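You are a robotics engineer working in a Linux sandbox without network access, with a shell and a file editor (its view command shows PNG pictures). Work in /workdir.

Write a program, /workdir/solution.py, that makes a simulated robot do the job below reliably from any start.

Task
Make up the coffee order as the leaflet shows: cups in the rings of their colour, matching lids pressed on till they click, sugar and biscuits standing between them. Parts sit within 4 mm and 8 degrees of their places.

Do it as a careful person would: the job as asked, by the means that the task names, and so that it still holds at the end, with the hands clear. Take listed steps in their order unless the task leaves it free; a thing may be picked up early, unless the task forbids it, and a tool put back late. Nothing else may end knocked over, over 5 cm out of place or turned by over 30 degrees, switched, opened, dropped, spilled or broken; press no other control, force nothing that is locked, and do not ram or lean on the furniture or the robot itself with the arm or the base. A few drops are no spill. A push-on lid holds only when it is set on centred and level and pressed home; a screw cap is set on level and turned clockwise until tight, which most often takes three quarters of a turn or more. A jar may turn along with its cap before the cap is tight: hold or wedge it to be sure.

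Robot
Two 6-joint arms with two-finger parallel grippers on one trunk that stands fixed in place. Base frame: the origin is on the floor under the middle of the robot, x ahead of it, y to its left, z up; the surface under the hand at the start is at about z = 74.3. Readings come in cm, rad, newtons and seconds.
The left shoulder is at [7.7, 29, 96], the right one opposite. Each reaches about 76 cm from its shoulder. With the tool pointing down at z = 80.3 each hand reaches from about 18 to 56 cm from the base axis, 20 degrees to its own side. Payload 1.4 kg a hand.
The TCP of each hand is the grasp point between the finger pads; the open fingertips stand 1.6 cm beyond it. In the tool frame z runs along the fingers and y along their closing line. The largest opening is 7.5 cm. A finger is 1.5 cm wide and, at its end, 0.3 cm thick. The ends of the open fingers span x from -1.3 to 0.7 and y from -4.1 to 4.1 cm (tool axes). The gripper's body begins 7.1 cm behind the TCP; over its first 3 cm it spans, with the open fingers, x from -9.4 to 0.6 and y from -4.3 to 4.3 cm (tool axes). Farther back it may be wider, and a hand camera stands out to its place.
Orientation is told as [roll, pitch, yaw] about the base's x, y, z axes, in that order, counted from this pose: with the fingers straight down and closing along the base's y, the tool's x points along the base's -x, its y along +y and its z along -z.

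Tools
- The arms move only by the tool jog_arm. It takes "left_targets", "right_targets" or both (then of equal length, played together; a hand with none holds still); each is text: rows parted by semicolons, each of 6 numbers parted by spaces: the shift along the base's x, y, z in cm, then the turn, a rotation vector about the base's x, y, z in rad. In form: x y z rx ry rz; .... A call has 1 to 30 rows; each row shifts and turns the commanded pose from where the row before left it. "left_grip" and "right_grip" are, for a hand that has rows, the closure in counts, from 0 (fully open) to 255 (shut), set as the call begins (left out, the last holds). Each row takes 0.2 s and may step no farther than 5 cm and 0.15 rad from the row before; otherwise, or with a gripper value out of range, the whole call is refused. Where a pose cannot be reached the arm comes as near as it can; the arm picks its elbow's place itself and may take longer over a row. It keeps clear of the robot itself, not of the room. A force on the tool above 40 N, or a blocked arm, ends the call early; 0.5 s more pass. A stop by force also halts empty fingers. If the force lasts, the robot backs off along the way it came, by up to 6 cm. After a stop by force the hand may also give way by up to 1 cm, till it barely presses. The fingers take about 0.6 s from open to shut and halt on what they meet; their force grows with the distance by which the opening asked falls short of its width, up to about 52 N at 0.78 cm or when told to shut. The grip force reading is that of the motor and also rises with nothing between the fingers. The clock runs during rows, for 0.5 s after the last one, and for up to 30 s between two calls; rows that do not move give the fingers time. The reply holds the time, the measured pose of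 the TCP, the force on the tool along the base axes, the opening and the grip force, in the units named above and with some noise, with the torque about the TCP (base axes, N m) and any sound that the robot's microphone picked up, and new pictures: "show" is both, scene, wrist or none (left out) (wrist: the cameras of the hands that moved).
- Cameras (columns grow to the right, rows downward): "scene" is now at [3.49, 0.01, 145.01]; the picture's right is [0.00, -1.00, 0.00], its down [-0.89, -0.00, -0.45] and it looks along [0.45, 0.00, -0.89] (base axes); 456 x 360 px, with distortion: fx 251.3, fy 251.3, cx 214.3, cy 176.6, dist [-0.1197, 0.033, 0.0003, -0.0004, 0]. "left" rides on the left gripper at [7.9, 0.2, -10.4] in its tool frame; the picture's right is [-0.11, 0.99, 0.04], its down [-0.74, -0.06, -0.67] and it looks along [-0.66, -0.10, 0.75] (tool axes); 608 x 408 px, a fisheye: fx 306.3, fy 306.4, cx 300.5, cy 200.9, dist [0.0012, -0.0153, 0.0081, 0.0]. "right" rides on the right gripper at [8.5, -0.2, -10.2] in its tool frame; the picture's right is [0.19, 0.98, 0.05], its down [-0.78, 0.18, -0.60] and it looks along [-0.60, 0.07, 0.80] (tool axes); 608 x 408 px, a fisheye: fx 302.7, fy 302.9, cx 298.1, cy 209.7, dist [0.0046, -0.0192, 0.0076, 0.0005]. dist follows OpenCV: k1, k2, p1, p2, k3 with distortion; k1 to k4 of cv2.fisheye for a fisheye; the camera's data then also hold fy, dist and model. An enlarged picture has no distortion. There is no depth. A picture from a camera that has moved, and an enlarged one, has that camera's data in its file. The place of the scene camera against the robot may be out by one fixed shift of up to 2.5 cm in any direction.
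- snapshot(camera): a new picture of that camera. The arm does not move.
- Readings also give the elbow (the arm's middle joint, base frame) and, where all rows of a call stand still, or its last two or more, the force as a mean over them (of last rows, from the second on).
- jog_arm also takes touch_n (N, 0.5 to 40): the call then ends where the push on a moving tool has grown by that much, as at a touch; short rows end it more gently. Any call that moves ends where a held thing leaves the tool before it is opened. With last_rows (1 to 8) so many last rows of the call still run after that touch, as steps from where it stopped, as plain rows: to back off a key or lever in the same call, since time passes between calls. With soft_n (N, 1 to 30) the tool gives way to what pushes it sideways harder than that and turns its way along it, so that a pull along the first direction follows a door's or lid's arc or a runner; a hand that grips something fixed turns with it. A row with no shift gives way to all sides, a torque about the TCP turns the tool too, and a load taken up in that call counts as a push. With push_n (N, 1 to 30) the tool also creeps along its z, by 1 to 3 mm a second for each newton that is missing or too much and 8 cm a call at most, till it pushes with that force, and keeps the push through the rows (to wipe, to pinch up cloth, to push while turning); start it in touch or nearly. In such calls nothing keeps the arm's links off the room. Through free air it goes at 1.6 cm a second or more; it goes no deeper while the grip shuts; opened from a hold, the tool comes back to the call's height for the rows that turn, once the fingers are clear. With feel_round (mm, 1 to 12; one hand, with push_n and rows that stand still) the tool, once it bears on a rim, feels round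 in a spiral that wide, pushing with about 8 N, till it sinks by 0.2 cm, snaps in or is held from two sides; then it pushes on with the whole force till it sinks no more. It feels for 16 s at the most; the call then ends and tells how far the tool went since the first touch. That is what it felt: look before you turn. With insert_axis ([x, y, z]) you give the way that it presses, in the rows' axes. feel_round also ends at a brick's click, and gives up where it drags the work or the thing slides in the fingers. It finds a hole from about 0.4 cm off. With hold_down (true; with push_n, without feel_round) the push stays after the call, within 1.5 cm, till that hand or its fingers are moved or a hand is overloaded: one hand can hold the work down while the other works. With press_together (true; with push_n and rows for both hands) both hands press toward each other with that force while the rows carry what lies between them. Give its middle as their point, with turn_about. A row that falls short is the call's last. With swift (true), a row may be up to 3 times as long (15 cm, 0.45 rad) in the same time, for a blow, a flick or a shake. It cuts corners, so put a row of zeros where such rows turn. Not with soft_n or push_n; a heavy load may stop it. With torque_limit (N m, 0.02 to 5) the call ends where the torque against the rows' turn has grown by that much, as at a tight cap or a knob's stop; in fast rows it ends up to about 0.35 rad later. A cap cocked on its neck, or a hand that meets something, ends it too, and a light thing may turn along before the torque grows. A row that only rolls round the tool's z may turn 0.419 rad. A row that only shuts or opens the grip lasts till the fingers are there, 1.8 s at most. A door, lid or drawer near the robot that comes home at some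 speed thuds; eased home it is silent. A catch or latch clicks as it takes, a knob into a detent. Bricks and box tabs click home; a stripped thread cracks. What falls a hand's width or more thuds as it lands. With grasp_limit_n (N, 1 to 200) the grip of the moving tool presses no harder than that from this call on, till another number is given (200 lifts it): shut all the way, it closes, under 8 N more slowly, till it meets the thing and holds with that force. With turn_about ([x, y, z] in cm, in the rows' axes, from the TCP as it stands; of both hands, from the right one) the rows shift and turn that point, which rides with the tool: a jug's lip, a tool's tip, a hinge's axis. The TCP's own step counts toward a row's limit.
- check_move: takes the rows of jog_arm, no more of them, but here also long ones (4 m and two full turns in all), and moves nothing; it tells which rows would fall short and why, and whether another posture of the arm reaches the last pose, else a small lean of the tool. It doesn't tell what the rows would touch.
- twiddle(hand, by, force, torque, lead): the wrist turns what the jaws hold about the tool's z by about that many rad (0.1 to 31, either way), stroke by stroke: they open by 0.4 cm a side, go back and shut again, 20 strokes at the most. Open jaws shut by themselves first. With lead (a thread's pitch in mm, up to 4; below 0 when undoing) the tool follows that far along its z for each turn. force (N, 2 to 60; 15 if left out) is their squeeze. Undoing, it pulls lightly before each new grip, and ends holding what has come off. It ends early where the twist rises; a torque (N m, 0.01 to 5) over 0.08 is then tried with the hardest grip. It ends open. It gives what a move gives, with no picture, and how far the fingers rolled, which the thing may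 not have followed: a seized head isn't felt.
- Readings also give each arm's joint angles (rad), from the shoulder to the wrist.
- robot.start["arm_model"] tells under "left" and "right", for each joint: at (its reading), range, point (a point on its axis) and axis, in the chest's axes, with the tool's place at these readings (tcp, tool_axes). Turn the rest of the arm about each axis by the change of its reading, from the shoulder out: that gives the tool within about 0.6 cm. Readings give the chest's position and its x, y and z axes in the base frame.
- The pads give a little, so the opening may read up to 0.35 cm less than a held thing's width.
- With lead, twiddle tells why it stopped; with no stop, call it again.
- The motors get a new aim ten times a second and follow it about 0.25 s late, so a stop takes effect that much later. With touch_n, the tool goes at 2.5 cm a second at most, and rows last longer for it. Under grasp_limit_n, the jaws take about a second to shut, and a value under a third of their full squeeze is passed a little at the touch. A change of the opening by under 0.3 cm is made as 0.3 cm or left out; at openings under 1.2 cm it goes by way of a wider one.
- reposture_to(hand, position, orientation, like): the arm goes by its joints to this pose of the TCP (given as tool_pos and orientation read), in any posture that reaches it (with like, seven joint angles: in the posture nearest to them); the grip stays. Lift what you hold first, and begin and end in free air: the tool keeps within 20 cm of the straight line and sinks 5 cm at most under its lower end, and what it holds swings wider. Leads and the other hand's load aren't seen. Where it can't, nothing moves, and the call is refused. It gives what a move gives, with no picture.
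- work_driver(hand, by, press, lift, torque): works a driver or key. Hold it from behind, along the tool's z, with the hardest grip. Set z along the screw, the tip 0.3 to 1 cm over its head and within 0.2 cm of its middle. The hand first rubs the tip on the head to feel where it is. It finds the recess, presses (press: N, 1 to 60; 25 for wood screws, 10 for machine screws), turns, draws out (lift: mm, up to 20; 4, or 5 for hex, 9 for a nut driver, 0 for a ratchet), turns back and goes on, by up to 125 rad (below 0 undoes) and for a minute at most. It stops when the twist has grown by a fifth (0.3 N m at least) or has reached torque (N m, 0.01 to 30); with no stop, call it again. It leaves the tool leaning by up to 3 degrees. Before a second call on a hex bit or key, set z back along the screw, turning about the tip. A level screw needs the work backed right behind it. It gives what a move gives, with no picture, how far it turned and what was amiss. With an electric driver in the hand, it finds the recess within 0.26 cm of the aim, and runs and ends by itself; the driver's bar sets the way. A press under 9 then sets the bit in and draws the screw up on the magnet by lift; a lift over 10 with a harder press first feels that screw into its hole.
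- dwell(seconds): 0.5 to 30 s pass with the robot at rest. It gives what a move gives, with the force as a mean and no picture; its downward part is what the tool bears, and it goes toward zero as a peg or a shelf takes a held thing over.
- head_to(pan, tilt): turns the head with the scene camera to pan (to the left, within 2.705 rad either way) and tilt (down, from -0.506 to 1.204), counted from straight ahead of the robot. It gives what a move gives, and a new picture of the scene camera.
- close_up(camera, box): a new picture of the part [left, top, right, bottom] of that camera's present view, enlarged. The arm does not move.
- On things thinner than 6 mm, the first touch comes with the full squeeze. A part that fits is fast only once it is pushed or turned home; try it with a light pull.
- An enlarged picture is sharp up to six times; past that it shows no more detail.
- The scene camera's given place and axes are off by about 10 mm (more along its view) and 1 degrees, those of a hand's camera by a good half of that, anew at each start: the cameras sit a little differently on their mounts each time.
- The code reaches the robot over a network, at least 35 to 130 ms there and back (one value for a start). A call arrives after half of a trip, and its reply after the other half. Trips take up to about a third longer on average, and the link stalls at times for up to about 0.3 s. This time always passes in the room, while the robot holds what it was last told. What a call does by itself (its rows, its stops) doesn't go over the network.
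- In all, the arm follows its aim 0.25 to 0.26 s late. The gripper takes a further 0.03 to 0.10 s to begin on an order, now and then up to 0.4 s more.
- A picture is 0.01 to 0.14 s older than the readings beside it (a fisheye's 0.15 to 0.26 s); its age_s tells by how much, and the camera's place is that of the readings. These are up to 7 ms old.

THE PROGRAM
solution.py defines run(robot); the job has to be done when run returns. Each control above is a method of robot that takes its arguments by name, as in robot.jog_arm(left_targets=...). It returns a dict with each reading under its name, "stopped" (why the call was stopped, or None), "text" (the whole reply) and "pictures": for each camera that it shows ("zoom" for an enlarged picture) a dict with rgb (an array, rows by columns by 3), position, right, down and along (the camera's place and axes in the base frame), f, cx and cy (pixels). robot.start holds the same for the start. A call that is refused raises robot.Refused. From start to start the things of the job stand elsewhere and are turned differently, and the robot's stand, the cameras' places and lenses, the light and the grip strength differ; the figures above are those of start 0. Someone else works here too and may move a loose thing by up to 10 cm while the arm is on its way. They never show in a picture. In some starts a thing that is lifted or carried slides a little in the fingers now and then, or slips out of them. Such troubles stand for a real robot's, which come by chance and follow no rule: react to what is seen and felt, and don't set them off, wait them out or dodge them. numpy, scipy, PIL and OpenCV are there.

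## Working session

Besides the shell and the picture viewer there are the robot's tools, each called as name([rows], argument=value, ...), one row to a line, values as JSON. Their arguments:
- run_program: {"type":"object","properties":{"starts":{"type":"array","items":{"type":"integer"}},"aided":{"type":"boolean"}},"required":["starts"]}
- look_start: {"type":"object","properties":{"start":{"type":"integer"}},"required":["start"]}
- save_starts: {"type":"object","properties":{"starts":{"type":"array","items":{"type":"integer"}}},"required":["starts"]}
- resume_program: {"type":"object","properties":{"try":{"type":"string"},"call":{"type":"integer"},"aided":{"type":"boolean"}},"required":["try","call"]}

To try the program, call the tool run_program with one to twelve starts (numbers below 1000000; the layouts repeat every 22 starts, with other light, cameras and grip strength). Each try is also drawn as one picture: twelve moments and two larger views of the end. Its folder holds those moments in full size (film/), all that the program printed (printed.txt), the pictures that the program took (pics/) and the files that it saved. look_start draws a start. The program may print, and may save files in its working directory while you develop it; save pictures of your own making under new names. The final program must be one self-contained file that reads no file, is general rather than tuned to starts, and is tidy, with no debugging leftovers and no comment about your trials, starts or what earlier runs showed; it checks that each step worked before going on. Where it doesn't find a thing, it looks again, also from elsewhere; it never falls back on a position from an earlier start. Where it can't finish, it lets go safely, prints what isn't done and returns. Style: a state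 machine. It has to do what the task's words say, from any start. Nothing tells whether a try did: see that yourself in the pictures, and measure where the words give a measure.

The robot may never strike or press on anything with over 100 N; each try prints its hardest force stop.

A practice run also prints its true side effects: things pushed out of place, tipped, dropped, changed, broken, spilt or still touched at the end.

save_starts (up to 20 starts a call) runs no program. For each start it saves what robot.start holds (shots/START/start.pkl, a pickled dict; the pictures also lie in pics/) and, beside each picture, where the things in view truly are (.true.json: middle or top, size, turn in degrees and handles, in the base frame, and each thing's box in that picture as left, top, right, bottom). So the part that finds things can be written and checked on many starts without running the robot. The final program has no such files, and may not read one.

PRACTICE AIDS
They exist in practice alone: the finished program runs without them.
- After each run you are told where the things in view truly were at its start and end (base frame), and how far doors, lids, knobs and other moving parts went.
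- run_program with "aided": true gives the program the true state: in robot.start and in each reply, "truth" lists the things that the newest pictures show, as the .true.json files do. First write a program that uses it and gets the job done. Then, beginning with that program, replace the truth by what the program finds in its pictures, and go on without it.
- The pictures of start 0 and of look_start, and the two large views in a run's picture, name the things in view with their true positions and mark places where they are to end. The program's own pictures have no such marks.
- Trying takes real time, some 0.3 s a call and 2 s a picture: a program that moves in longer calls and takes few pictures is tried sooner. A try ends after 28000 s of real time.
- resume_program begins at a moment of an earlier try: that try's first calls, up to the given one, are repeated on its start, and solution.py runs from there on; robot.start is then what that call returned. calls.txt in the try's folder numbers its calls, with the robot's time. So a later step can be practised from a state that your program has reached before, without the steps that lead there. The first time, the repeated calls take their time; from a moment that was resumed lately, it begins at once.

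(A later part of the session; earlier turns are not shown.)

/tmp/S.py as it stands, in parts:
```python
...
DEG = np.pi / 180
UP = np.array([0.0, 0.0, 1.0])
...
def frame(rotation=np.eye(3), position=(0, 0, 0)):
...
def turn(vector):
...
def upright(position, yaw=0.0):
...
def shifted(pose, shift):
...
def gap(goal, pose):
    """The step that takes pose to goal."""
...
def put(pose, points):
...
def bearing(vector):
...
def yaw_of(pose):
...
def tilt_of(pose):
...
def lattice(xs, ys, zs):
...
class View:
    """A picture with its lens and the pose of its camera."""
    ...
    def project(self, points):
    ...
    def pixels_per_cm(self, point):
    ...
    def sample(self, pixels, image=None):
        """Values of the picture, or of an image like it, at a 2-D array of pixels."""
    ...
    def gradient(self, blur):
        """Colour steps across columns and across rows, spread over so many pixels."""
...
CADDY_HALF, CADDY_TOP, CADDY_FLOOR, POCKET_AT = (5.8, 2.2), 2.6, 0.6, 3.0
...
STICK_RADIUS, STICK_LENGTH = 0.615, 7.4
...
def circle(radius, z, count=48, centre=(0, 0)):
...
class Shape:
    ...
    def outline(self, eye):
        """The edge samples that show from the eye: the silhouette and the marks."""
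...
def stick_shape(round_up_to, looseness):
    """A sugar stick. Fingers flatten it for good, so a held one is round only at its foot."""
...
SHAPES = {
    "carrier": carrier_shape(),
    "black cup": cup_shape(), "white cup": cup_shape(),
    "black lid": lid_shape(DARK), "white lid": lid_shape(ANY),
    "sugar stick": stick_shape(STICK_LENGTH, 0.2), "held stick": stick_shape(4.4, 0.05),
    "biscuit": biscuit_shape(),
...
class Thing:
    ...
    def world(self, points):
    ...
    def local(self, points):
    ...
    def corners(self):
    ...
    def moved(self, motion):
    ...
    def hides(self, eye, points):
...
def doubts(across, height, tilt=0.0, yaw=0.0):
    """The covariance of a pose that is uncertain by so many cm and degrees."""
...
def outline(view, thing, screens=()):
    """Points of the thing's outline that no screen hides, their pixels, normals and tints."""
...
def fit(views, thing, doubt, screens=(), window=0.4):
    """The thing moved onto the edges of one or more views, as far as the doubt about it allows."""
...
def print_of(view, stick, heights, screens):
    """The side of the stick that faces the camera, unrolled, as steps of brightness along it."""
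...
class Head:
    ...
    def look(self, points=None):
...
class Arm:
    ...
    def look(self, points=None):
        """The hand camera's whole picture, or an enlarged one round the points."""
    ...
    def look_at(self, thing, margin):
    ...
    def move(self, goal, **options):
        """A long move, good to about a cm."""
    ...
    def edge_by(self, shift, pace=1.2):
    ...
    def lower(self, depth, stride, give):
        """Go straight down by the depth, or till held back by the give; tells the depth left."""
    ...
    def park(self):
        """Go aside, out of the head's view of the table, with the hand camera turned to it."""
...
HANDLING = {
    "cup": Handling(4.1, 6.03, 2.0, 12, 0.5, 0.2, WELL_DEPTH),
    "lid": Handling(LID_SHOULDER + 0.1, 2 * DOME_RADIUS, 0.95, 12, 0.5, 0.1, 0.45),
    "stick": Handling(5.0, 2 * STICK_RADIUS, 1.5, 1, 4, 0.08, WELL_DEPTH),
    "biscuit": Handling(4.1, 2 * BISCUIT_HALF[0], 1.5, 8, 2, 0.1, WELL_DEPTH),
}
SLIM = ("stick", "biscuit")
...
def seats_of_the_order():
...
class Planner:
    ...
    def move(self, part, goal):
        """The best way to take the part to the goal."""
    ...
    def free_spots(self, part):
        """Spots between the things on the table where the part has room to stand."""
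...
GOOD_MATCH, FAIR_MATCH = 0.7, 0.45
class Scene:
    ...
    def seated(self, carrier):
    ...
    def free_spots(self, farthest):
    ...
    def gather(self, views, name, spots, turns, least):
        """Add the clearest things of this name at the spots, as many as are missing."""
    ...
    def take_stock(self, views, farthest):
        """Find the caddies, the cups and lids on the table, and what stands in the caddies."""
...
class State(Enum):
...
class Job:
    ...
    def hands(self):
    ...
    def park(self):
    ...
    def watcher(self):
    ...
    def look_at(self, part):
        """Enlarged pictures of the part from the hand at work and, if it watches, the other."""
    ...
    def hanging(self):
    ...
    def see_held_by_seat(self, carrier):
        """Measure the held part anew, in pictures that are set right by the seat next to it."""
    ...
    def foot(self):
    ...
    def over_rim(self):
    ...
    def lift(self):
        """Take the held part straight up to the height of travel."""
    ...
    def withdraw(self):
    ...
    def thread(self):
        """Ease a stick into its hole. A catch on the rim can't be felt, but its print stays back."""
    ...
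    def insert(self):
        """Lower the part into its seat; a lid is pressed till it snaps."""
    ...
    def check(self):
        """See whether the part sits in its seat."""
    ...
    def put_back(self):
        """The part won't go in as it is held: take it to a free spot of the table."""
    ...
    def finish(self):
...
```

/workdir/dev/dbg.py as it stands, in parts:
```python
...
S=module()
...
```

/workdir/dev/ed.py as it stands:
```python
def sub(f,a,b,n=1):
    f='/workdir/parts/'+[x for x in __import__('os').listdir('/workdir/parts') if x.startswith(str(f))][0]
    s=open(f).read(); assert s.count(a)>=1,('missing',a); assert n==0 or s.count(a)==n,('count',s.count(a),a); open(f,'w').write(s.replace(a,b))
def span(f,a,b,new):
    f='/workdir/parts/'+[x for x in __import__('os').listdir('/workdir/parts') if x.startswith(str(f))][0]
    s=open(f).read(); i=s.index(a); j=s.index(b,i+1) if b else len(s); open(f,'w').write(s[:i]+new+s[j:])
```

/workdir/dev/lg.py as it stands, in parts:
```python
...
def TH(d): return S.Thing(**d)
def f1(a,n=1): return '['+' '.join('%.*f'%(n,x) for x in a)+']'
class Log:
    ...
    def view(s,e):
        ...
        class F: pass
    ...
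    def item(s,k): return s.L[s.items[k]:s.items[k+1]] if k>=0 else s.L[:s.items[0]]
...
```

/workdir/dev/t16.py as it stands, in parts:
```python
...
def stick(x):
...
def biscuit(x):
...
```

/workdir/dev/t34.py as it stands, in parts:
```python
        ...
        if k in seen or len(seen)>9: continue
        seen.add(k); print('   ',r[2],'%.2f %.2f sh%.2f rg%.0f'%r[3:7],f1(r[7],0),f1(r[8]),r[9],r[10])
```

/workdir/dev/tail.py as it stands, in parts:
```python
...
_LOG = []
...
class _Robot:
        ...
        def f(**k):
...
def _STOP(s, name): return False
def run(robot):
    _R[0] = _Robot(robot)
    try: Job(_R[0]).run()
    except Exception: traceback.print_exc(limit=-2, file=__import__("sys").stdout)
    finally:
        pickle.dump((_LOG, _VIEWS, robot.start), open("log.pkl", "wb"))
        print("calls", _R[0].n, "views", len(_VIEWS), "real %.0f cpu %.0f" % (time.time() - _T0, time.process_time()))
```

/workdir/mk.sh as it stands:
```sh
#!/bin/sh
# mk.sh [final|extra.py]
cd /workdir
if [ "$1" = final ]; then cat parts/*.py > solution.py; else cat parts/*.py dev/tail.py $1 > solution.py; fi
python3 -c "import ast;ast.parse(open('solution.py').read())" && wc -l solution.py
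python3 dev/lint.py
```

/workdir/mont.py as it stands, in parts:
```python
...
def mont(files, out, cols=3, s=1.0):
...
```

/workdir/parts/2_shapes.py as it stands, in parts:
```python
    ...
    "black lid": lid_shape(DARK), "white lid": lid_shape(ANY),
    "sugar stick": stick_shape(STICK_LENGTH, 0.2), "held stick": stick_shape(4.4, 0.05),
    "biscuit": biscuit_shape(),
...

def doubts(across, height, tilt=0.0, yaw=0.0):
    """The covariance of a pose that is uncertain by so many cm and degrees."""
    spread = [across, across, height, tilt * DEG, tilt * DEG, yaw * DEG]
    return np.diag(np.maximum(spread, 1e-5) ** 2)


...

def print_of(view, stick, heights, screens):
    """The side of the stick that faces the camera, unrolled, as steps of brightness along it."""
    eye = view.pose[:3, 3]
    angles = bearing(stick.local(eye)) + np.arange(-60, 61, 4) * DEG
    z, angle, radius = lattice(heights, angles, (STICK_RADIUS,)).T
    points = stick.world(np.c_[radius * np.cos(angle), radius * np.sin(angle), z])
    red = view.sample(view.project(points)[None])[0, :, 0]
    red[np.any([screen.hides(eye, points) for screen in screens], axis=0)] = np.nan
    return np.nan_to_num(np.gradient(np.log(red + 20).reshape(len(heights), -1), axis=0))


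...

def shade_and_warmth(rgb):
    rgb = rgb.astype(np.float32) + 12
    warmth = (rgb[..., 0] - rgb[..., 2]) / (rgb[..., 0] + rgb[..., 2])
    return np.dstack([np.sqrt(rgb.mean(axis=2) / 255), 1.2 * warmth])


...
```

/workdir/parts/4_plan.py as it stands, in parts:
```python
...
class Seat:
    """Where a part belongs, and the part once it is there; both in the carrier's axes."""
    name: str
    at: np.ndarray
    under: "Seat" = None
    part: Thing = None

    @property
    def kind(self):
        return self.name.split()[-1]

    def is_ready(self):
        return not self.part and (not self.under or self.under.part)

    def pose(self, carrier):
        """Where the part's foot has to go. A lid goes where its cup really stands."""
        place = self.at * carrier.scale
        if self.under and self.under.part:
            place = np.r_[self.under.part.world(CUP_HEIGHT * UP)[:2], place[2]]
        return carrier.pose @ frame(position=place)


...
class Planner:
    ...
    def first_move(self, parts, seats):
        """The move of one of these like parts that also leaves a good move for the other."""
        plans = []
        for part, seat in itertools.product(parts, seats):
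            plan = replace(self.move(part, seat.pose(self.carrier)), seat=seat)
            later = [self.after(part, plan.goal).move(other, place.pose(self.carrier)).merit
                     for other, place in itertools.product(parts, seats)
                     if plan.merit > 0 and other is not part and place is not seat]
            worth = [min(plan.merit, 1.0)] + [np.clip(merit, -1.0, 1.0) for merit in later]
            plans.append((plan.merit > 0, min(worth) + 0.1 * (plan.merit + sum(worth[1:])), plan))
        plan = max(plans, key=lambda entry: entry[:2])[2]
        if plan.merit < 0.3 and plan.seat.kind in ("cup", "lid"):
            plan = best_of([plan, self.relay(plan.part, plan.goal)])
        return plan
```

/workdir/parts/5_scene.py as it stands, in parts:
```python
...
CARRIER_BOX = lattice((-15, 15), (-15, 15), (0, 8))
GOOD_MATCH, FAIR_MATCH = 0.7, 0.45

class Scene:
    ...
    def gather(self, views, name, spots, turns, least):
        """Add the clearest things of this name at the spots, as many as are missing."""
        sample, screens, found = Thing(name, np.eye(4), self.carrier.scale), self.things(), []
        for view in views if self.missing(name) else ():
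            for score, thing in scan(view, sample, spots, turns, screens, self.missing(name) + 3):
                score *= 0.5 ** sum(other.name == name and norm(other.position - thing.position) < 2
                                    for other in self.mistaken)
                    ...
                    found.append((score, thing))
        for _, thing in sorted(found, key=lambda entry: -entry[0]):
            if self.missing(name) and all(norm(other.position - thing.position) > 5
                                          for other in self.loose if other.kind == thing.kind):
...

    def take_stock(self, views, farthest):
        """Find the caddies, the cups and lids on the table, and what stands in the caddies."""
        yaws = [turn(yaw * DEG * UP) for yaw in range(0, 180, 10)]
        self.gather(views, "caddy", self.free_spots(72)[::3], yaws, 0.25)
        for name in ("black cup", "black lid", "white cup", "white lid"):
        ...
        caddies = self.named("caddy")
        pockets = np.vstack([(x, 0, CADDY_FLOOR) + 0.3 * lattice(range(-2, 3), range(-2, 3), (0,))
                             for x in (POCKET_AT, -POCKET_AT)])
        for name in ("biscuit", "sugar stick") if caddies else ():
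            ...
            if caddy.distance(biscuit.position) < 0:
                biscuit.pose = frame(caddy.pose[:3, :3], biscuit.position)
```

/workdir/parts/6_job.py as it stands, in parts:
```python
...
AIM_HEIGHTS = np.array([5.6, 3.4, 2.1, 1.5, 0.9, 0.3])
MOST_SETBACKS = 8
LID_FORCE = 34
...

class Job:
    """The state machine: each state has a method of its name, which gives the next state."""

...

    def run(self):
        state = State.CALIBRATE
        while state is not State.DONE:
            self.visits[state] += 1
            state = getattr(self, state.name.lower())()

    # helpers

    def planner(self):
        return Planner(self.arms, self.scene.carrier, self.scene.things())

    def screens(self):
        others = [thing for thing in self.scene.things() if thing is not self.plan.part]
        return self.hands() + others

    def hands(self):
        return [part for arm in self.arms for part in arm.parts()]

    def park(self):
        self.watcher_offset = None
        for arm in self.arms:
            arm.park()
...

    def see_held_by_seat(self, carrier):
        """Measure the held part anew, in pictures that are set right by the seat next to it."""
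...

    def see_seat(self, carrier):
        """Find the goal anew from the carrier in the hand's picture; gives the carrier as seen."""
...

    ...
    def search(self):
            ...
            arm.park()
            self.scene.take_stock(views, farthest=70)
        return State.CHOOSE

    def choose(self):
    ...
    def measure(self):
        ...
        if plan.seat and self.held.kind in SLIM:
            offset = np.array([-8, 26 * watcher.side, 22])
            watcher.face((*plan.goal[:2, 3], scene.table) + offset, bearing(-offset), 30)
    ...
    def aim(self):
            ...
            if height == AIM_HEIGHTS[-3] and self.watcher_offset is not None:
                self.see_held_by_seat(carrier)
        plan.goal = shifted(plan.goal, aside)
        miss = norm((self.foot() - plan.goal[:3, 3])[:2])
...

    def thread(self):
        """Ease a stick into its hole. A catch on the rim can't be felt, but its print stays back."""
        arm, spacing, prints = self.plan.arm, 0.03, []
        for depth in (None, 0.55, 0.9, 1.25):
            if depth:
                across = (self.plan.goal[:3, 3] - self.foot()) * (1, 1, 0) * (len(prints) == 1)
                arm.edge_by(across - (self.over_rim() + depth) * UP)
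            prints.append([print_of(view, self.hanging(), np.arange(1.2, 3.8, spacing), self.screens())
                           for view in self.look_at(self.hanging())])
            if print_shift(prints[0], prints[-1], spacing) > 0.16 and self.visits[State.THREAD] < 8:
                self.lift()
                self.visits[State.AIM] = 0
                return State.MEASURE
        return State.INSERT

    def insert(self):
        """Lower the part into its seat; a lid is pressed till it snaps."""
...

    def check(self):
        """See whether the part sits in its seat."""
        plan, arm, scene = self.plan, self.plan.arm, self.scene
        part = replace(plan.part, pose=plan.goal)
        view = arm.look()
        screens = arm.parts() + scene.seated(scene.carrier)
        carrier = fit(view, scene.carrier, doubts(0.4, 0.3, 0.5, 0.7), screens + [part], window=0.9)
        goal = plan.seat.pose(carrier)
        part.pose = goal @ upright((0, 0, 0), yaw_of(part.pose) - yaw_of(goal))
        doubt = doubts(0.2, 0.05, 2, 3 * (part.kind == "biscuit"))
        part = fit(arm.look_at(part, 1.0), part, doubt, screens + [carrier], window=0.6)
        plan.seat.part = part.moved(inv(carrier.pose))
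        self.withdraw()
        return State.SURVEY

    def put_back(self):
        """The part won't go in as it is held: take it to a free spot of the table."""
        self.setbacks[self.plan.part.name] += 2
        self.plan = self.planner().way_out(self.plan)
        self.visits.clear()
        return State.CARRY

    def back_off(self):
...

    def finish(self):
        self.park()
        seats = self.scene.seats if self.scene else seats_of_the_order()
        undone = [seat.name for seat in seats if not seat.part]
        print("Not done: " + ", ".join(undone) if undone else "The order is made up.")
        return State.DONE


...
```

View /workdir/v/a.png

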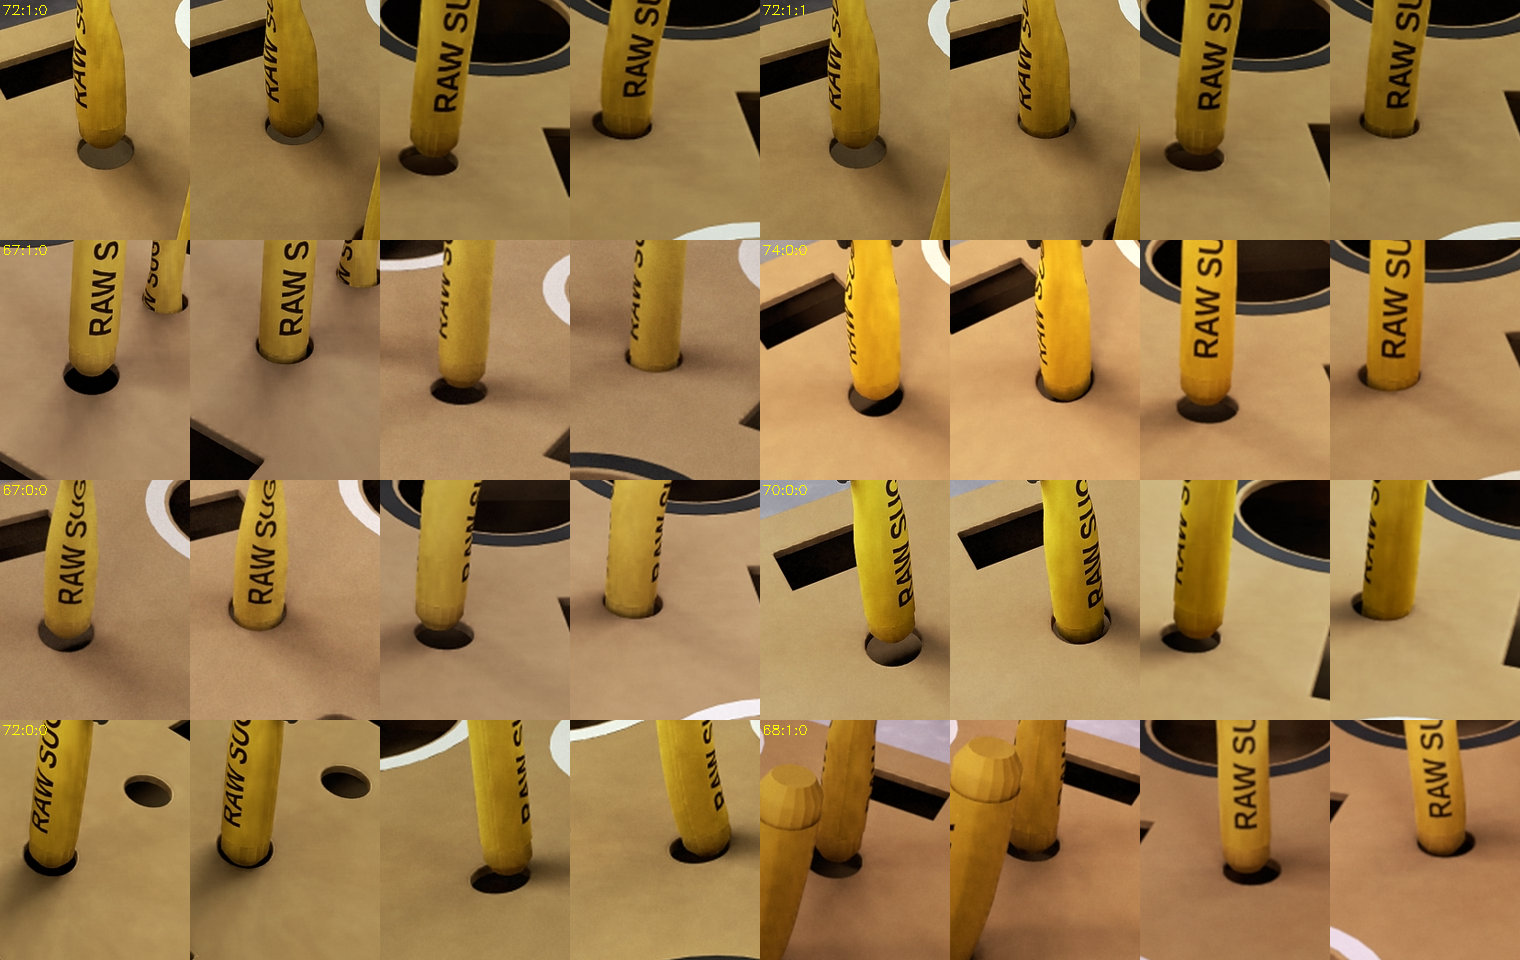

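```bash
cd /workdir/dev; export OMP_NUM_THREADS=1; cat > t44.py <<'E'
from lg import *
import sys
from dataclasses import replace
ims=[]; S.SHAPES['a stick']=S.stick_shape(2.8,.035)
for d in sorted(glob.glob('/workdir/runs/016_start*')):
  s_=d.split('start')[-1]; g=Log('16:'+s_)
  for k in range(len(g.items)-1):
    I=g.item(k); F=[]; Q=S.turn([0,0,S.bearing(I[0][3]['release'][:3,2])])
    for e in I:
        if e[0]=='state': st=e[2]
        elif e[0]=='fit' and st=='aim':
            F.append(e)
            if 'stick' in e[5]['name']: break
    e=F[-1]; car=TH(F[-2][3]); v=g.view(e); o=S.View(g.V[e[7][0][0]][1]); o.pose=e[7][0][1]; sc=[TH(x) for x in e[4]]; t=TH(e[5])
    u=S.fit([v,o],replace(TH(e[3]),name='a stick'),S.doubts(.15,.1,2,0),sc)
    print(s_,k,'reg',*[f1(S.gap(f[5]['pose'],f[3]['pose'])[:2]@Q[:2,:2],2)+'%.2f/%d'%(f[5]['match'],f[5]['seen']) for f in F[-3:-1]],'short-long',f1(S.gap(u.pose,t.pose)[:3]@Q,2),f1(np.degrees(S.gap(u.pose,t.pose)[3:]@Q)[:2]),'%.2f %.2f'%(t.match,u.match))
    for w in (v,o):
        c=w.project(u.position-[0,0,.1]); r=2.1*w.pixels_per_cm(u.position); K=150/r; J=cv2.warpAffine(np.clip(w.rgb,0,255).astype(np.uint8)[...,::-1],np.array([[K,0,95-K*c[0]],[0,K,150-K*c[1]]]),(190,300),flags=cv2.INTER_CUBIC)
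        for th,col,s2 in((u,(0,255,0),sc),(car,(255,0,255),sc+[u])):
            for q in (S.outline(w,th,s2)[1]-c)*K+(95,150): cv2.circle(J,(int(q[0]*8),int(q[1]*8)),9,col,-1,cv2.LINE_AA,3)
        ims.append(J[::-1,::-1].copy())
mont(ims,'/workdir/v/a.png',8)
E
python3 t44.py
```

```text
67 0 reg [0.06 0.02]0.94/137 [0.03 0.07]0.96/162 short-long [-0.00 0.00 0.00] [-0.1 0.2] 0.87 0.85
67 1 reg [0.04 0.03]0.91/146 [-0.01 0.02]0.98/165 short-long [0.00 -0.00 0.00] [0.0 -0.3] 0.94 0.85
68 0 reg [0.04 0.02]0.94/174 [0.04 -0.05]0.82/169 short-long [-0.01 0.01 0.00] [0.2 0.2] 0.91 0.90
68 1 reg [0.05 0.02]0.88/101 [0.03 0.06]0.93/136 short-long [0.00 -0.00 -0.00] [-0.3 0.3] 0.86 0.79
70 0 reg [0.07 0.02]0.90/104 [0.01 -0.07]0.92/159 short-long [-0.01 -0.01 0.00] [-0.5 0.4] 0.88 0.79
70 1 reg [0.03 0.03]0.87/160 [0.03 0.00]0.97/163 short-long [-0.01 -0.00 0.02] [0.3 0.1] 0.92 0.76
72 0 reg [0.04 0.04]0.89/160 [0.07 -0.03]0.84/151 short-long [-0.00 0.01 -0.00] [0.4 0.1] 0.89 0.81
72 1 reg [0.06 0.02]0.89/106 [-0.04 -0.17]0.89/126 short-long [-0.00 0.01 -0.00] [0.3 -0.1] 0.78 0.79
73 0 reg [0.05 0.05]0.90/128 [0.12 0.00]0.97/174 short-long [-0.01 0.00 0.00] [0.2 0.2] 0.92 0.88
73 1 reg [0.04 0.04]0.90/125 [0.03 0.22]0.89/157 short-long [0.00 -0.00 -0.00] [-0.0 0.0] 0.83 0.82
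74 0 reg [0.05 0.03]0.91/129 [0.01 0.05]0.92/152 short-long [-0.01 0.01 -0.01] [0.6 0.5] 0.89 0.79
74 1 reg [0.05 0.04]0.88/125 [0.03 0.02]0.73/117 short-long [-0.01 -0.02 0.02] [-0.7 0.3] 0.92 0.82
```

View /workdir/v/a.png

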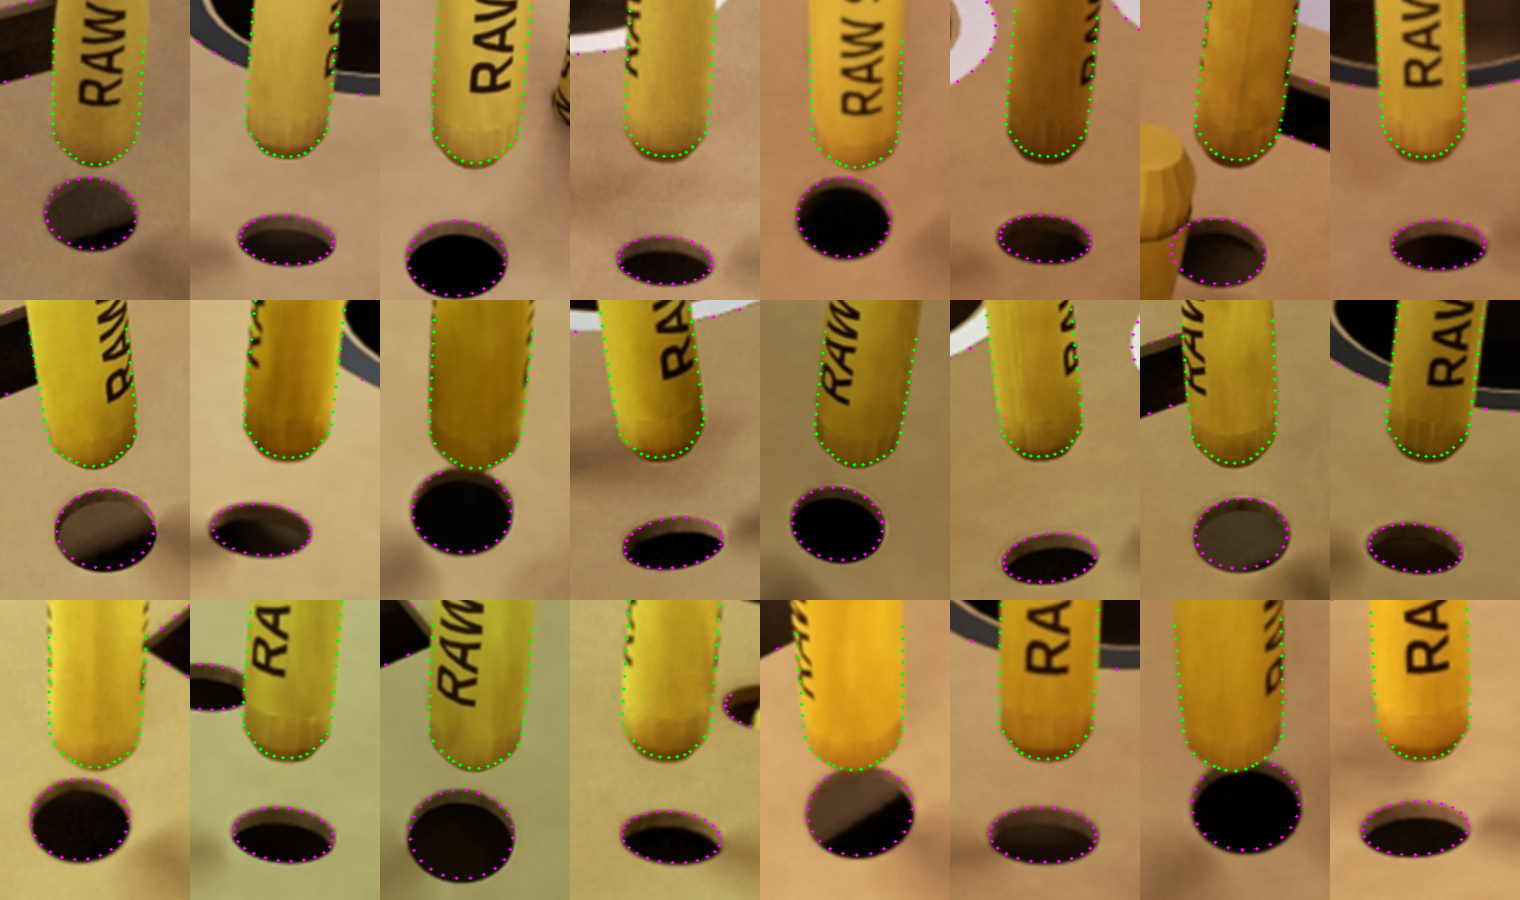

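```bash
cd /workdir/dev; export OMP_NUM_THREADS=1; cat > t45.py <<'E'
from lg import *
import sys,collections
from dataclasses import replace
M=collections.defaultdict(list)
for run in sys.argv[1:]:
 for d in sorted(glob.glob('/workdir/runs/%03d_start*'%int(run))):
  g=Log(run+':'+d.split('start')[-1]); prev=None; last=None
  for e in g.L:
    if e[0]=='state': st=e[2]
    elif e[0]=='fit' and st in('grasp','carry','measure') and e[5]['name']!='carrier': M['held',e[5]['name']].append(e[5]['match'])
    elif e[0]=='fit' and st=='check' and e[5]['name']!='carrier':
        last=TH(e[5]); M['hand',last.name].append(last.match); dd=S.gap(e[5]['pose'],e[3]['pose']); M['off',last.name].append(S.norm(last.corners().mean(0)-TH(e[3]).corners().mean(0))); M['tilt',last.name].append(np.degrees(S.norm(dd[3:5]))/100)
    elif e[0]=='seek' and st=='survey' and e[5]['name']=='carrier':
        v=g.view(e); sc=[TH(x) for x in e[4]]; c=TH(e[5])
        if last and prev:
            t=min([x for x in sc if x.name==last.name],key=lambda x:S.norm(x.position-last.position)); o=[x for x in sc if x is not t and S.norm((x.position-t.position)[:2])>1]+[c]
            for tag,w in(('head',v),('empty',prev)):
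                f=S.fit(w,t,S.doubts(.2,.1,1),o); M[tag,t.name].append(f.match if f.seen>12 else 0)
        prev=v; last=None
for k in sorted(M): a=np.sort(M[k]); print(*k,len(a),(100*(a[-6:] if k[0] in('empty','off','tilt') else a[:6])).round().astype(int))
E
python3 t45.py 12 13
```

```text
empty biscuit 27 [ 0  0  0  0 23 30]
empty black cup 12 [42 44 44 44 49 51]
empty black lid 12 [36 36 36 38 50 56]
empty sugar stick 24 [0 0 0 0 0 0]
empty white cup 12 [30 30 33 33 34 37]
empty white lid 12 [60 60 62 66 67 68]
hand biscuit 27 [87 92 93 93 93 93]
hand black cup 12 [59 60 81 89 89 89]
hand black lid 12 [27 35 44 57 67 79]
hand sugar stick 24 [ 0  7 14 16 21 28]
hand white cup 12 [85 92 92 94 96 96]
hand white lid 12 [88 91 92 92 92 97]
head biscuit 27 [62 68 68 70 73 73]
head black cup 12 [77 79 84 84 88 88]
head black lid 12 [35 40 48 60 62 63]
head sugar stick 24 [ 0  0 24 35 47 63]
head white cup 12 [65 84 86 91 92 93]
head white lid 12 [76 82 86 88 88 89]
held biscuit 83 [0 0 0 0 0 0]
held black cup 36 [0 0 0 0 0 0]
held black lid 36 [0 0 0 0 0 0]
held held stick 33 [ 0  0  5 13 88 88]
held sugar stick 30 [0 0 0 0 0 0]
held white cup 36 [0 0 0 0 0 0]
held white lid 36 [0 0 0 0 0 0]
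off biscuit 27 [18 20 20 22 26 31]
off black cup 12 [12 13 15 16 17 18]
off black lid 12 [10 13 15 21 26 40]
off sugar stick 24 [ 24  24  33  35  46 134]
off white cup 12 [10 14 14 14 18 21]
off white lid 12 [17 18 19 20 25 35]
tilt biscuit 27 [1 1 1 1 1 5]
tilt black cup 12 [0 0 0 1 2 2]
tilt black lid 12 [1 3 4 5 5 6]
tilt sugar stick 24 [2 2 2 2 5 8]
tilt white cup 12 [0 0 0 0 0 0]
tilt white lid 12 [1 1 1 1 1 1]
```

```bash
cd /workdir/dev; export OMP_NUM_THREADS=1; cat > e3.py <<'E'
from ed import *
sub(2,'stick_shape(4.4, 0.05)','stick_shape(3.8, 0.05)')
sub(4,'''            plan = replace(self.move(part, seat.pose(self.carrier)), seat=seat)
''','''            goal = seat.pose(self.carrier)
            if any(other is not part and norm(other.position - goal[:3, 3]) < 2 for other in parts):
                continue
            plan = replace(self.move(part, goal), seat=seat)
''')
sub(5,'''                biscuit.pose = frame(caddy.pose[:3, :3], biscuit.position)
''','''                biscuit.pose = frame(caddy.pose[:3, :3], biscuit.position)
        for seat in self.seats:
            if seat.tried and not seat.part:
                pose = seat.pose(self.carrier)
                self.gather(views, seat.name, put(pose, NEARBY), [pose[:3, :3]], 0.25)
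''')
sub(5,'''        pockets = np.vstack([(x, 0, CADDY_FLOOR) + 0.3 * lattice(range(-2, 3), range(-2, 3), (0,))
                             for x in (POCKET_AT, -POCKET_AT)])''','''        pockets = np.vstack([(x, 0, CADDY_FLOOR) + NEARBY for x in (POCKET_AT, -POCKET_AT)])''')
sub(5,'''        yaws = [turn(yaw * DEG * UP) for yaw in range(0, 180, 10)]
''','')
sub(5,"[::3], yaws,","[::3], YAWS,")
sub(5,"GOOD_MATCH, FAIR","NEARBY = 0.3 * lattice(range(-2, 3), range(-2, 3), (0,))\nYAWS = [turn(yaw * DEG * UP) for yaw in range(0, 180, 10)]\nGOOD_MATCH, FAIR")
sub(5,"other.position - thing.position) > 5","other.position - thing.position) > (3 if thing.kind in SLIM else 5)")
sub(4,"    part: Thing = None\n\n    @property","    part: Thing = None\n    tried: bool = False\n\n    @property")
sub(6,'''            self.scene.take_stock(views, farthest=70)
''','''            self.scene.take_stock(views, farthest=70)
            self.scene.gather(views, "biscuit", self.scene.free_spots(66)[::3], YAWS, 0.4)
''')
sub(6,"np.array([-8, 26 * watcher.side, 22])","np.array([-5.5, 19 * watcher.side, 26])")
span(6,'    def thread(self','    def insert(self','''    def thread(self):
        """Ease a stick into its hole. A catch on the rim can't be felt, but its print stays back."""
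        arm, before = self.plan.arm, self.see_print()
        across = (self.plan.goal[:3, 3] - self.foot()) * (1, 1, 0)
        most_lag = 0.08 + 0.06 * max(0, self.visits[State.THREAD] - 3)
        for depth, shift in ((0.45, across), (0.8, 0), (1.15, 0)):
            arm.edge_by(shift - (self.over_rim() + depth) * UP)
            if print_lag(before, self.see_print()) > most_lag:
                self.lift()
                self.visits[State.AIM] = 0
                return State.MEASURE
        return State.INSERT

''')
sub(6,'''    def see_seat(self''','''    def see_print(self):
        views = self.look_at(self.hanging())
        return [print_of(view, self.hanging(), self.screens()) for view in views]

    def see_seat(self''')
span(2,'def print_of(','def shade_and_warmth','''def print_of(view, stick, screens):
    """The side of the stick that faces the camera, unrolled, as steps of brightness along it."""
    eye, heights = view.pose[:3, 3], np.arange(1.1, 3.8, PRINT_SPACING)
    angles = bearing(stick.local(eye)) + np.arange(-60, 61, 4) * DEG
    z, angle, radius = lattice(heights, angles, (STICK_RADIUS,)).T
    points = stick.world(np.c_[radius * np.cos(angle), radius * np.sin(angle), z])
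    red = view.sample(view.project(points)[None])[0, :, 0]
    red[np.any([screen.hides(eye, points) for screen in screens], axis=0)] = np.nan
    return np.nan_to_num(np.gradient(np.log(red + 20).reshape(len(heights), -1), axis=0))


def print_lag(before, after):
    """By how much the print has moved up the stick between two sets of unrolled pictures."""
    below, above = round(0.2 / PRINT_SPACING), round(0.8 / PRINT_SPACING)
    scores = sum(cv2.matchTemplate(new, old[below:-above, 3:-3], cv2.TM_CCORR).max(axis=1)
                 for old, new in zip(before, after))
    return (scores.argmax() - below) * PRINT_SPACING


''')
sub(2,"def doubts(across","PRINT_SPACING = 0.03\n\n\ndef doubts(across")
span(6,'    def check(self','    def put_back(self','''    def check(self):
        """See whether the part sits in its seat; a lid has shown that by its snap."""
        plan, scene = self.plan, self.scene
        part = replace(plan.part, pose=plan.goal)
        screens = self.hands() + scene.seated(scene.carrier)
        carrier = fit(plan.arm.look(), scene.carrier, doubts(0.4, 0.3, 0.5, 0.7), screens + [part],
                      window=0.9)
        goal = plan.seat.pose(carrier)
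        found = part = replace(part, pose=goal @ upright((0, 0, 0), yaw_of(part.pose) - yaw_of(goal)))
        if part.kind != "lid":
            sway = HANDLING[part.kind].sway
            found = self.see_by_seat(part, carrier, doubts(0.2, 0.15, sway, part.kind == "biscuit"))
        off = norm((found.corners() - part.corners()).mean(axis=0))
        plan.seat.tried = True
        if found.match > FAIR_MATCH and off < MOST_OFF and tilt_of(found.pose) < MOST_TILT:
            plan.seat.part = found.moved(inv(carrier.pose))
        else:
            self.setbacks[part.name] += 2
        self.withdraw()
        return State.SURVEY

''')
span(6,'    def see_held_by_seat(self','    def see_print(self','''    def see_by_seat(self, part, carrier, doubt):
        """Measure the part in pictures that are set right by the carrier's marks next to it."""
        views, screens = self.look_at(part), self.hands() + self.scene.seated(carrier)
        for view in views:
            seen = fit(view, carrier, doubts(0.3, 0), screens + [part], window=0.5)
            view.pose = shifted(view.pose, carrier.position - seen.position)
        return fit(views, part, doubt, screens + [carrier], window=0.5)

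''')
sub(6,'''                self.see_held_by_seat(carrier)
''','''                found = self.see_by_seat(self.hanging(), carrier, doubts(0.15, 0.1, 1))
                if found.match > FAIR_MATCH:
                    self.held = found.moved(inv(arm.pose()))
                elif self.visits[State.AIM] < 3:
                    self.lift()
                    return State.MEASURE
''')
sub(6,"MOST_SETBACKS = 8","MOST_OFF, MOST_TILT = 0.4, 8 * DEG\nMOST_SETBACKS = 8")
span(6,'    def run(self','    # helpers','''    def run(self):
        state = State.CALIBRATE
        while state is not State.DONE:
            self.visits[state] += 1
            try:
                state = getattr(self, state.name.lower())()
            except self.link.robot.Refused as refusal:
                print(f"A call was refused in {state.name}: {refusal}")
                state = self.after_refusal(state)
        seats = self.scene.seats if self.scene else seats_of_the_order()
        undone = [seat.name for seat in seats if not seat.part]
        print("Not done: " + ", ".join(undone) if undone else "The order is made up.")

    def after_refusal(self, state):
        if state is State.FINISH:
            return State.DONE
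        if state in HOLDING and self.plan.seat:
            return State.PUT_BACK
        return State.BACK_OFF if state in AT_WORK else State.FINISH

''')
sub(6,'''class Job:''','''HOLDING = (State.CARRY, State.MEASURE, State.AIM, State.THREAD, State.INSERT)
AT_WORK = (State.APPROACH, State.GRASP, *HOLDING, State.RELEASE, State.CHECK)


class Job:''')
span(6,'    def finish(self','def run(robot','''    def finish(self):
        """Take the hands clear."""
        self.park()
        return State.DONE


''')
E
python3 e3.py; cat >> tail.py <<'E'
_ps = print_lag
def print_lag(a, b):
    r = _ps(a, b); _LOG.append(("print", b, r)); return r
E
cd ..; ./mk.sh; cp -r parts parts_run17
```

```text
1704 solution.py
NO ATTR mean
UNUSED INTER_LINEAR
```

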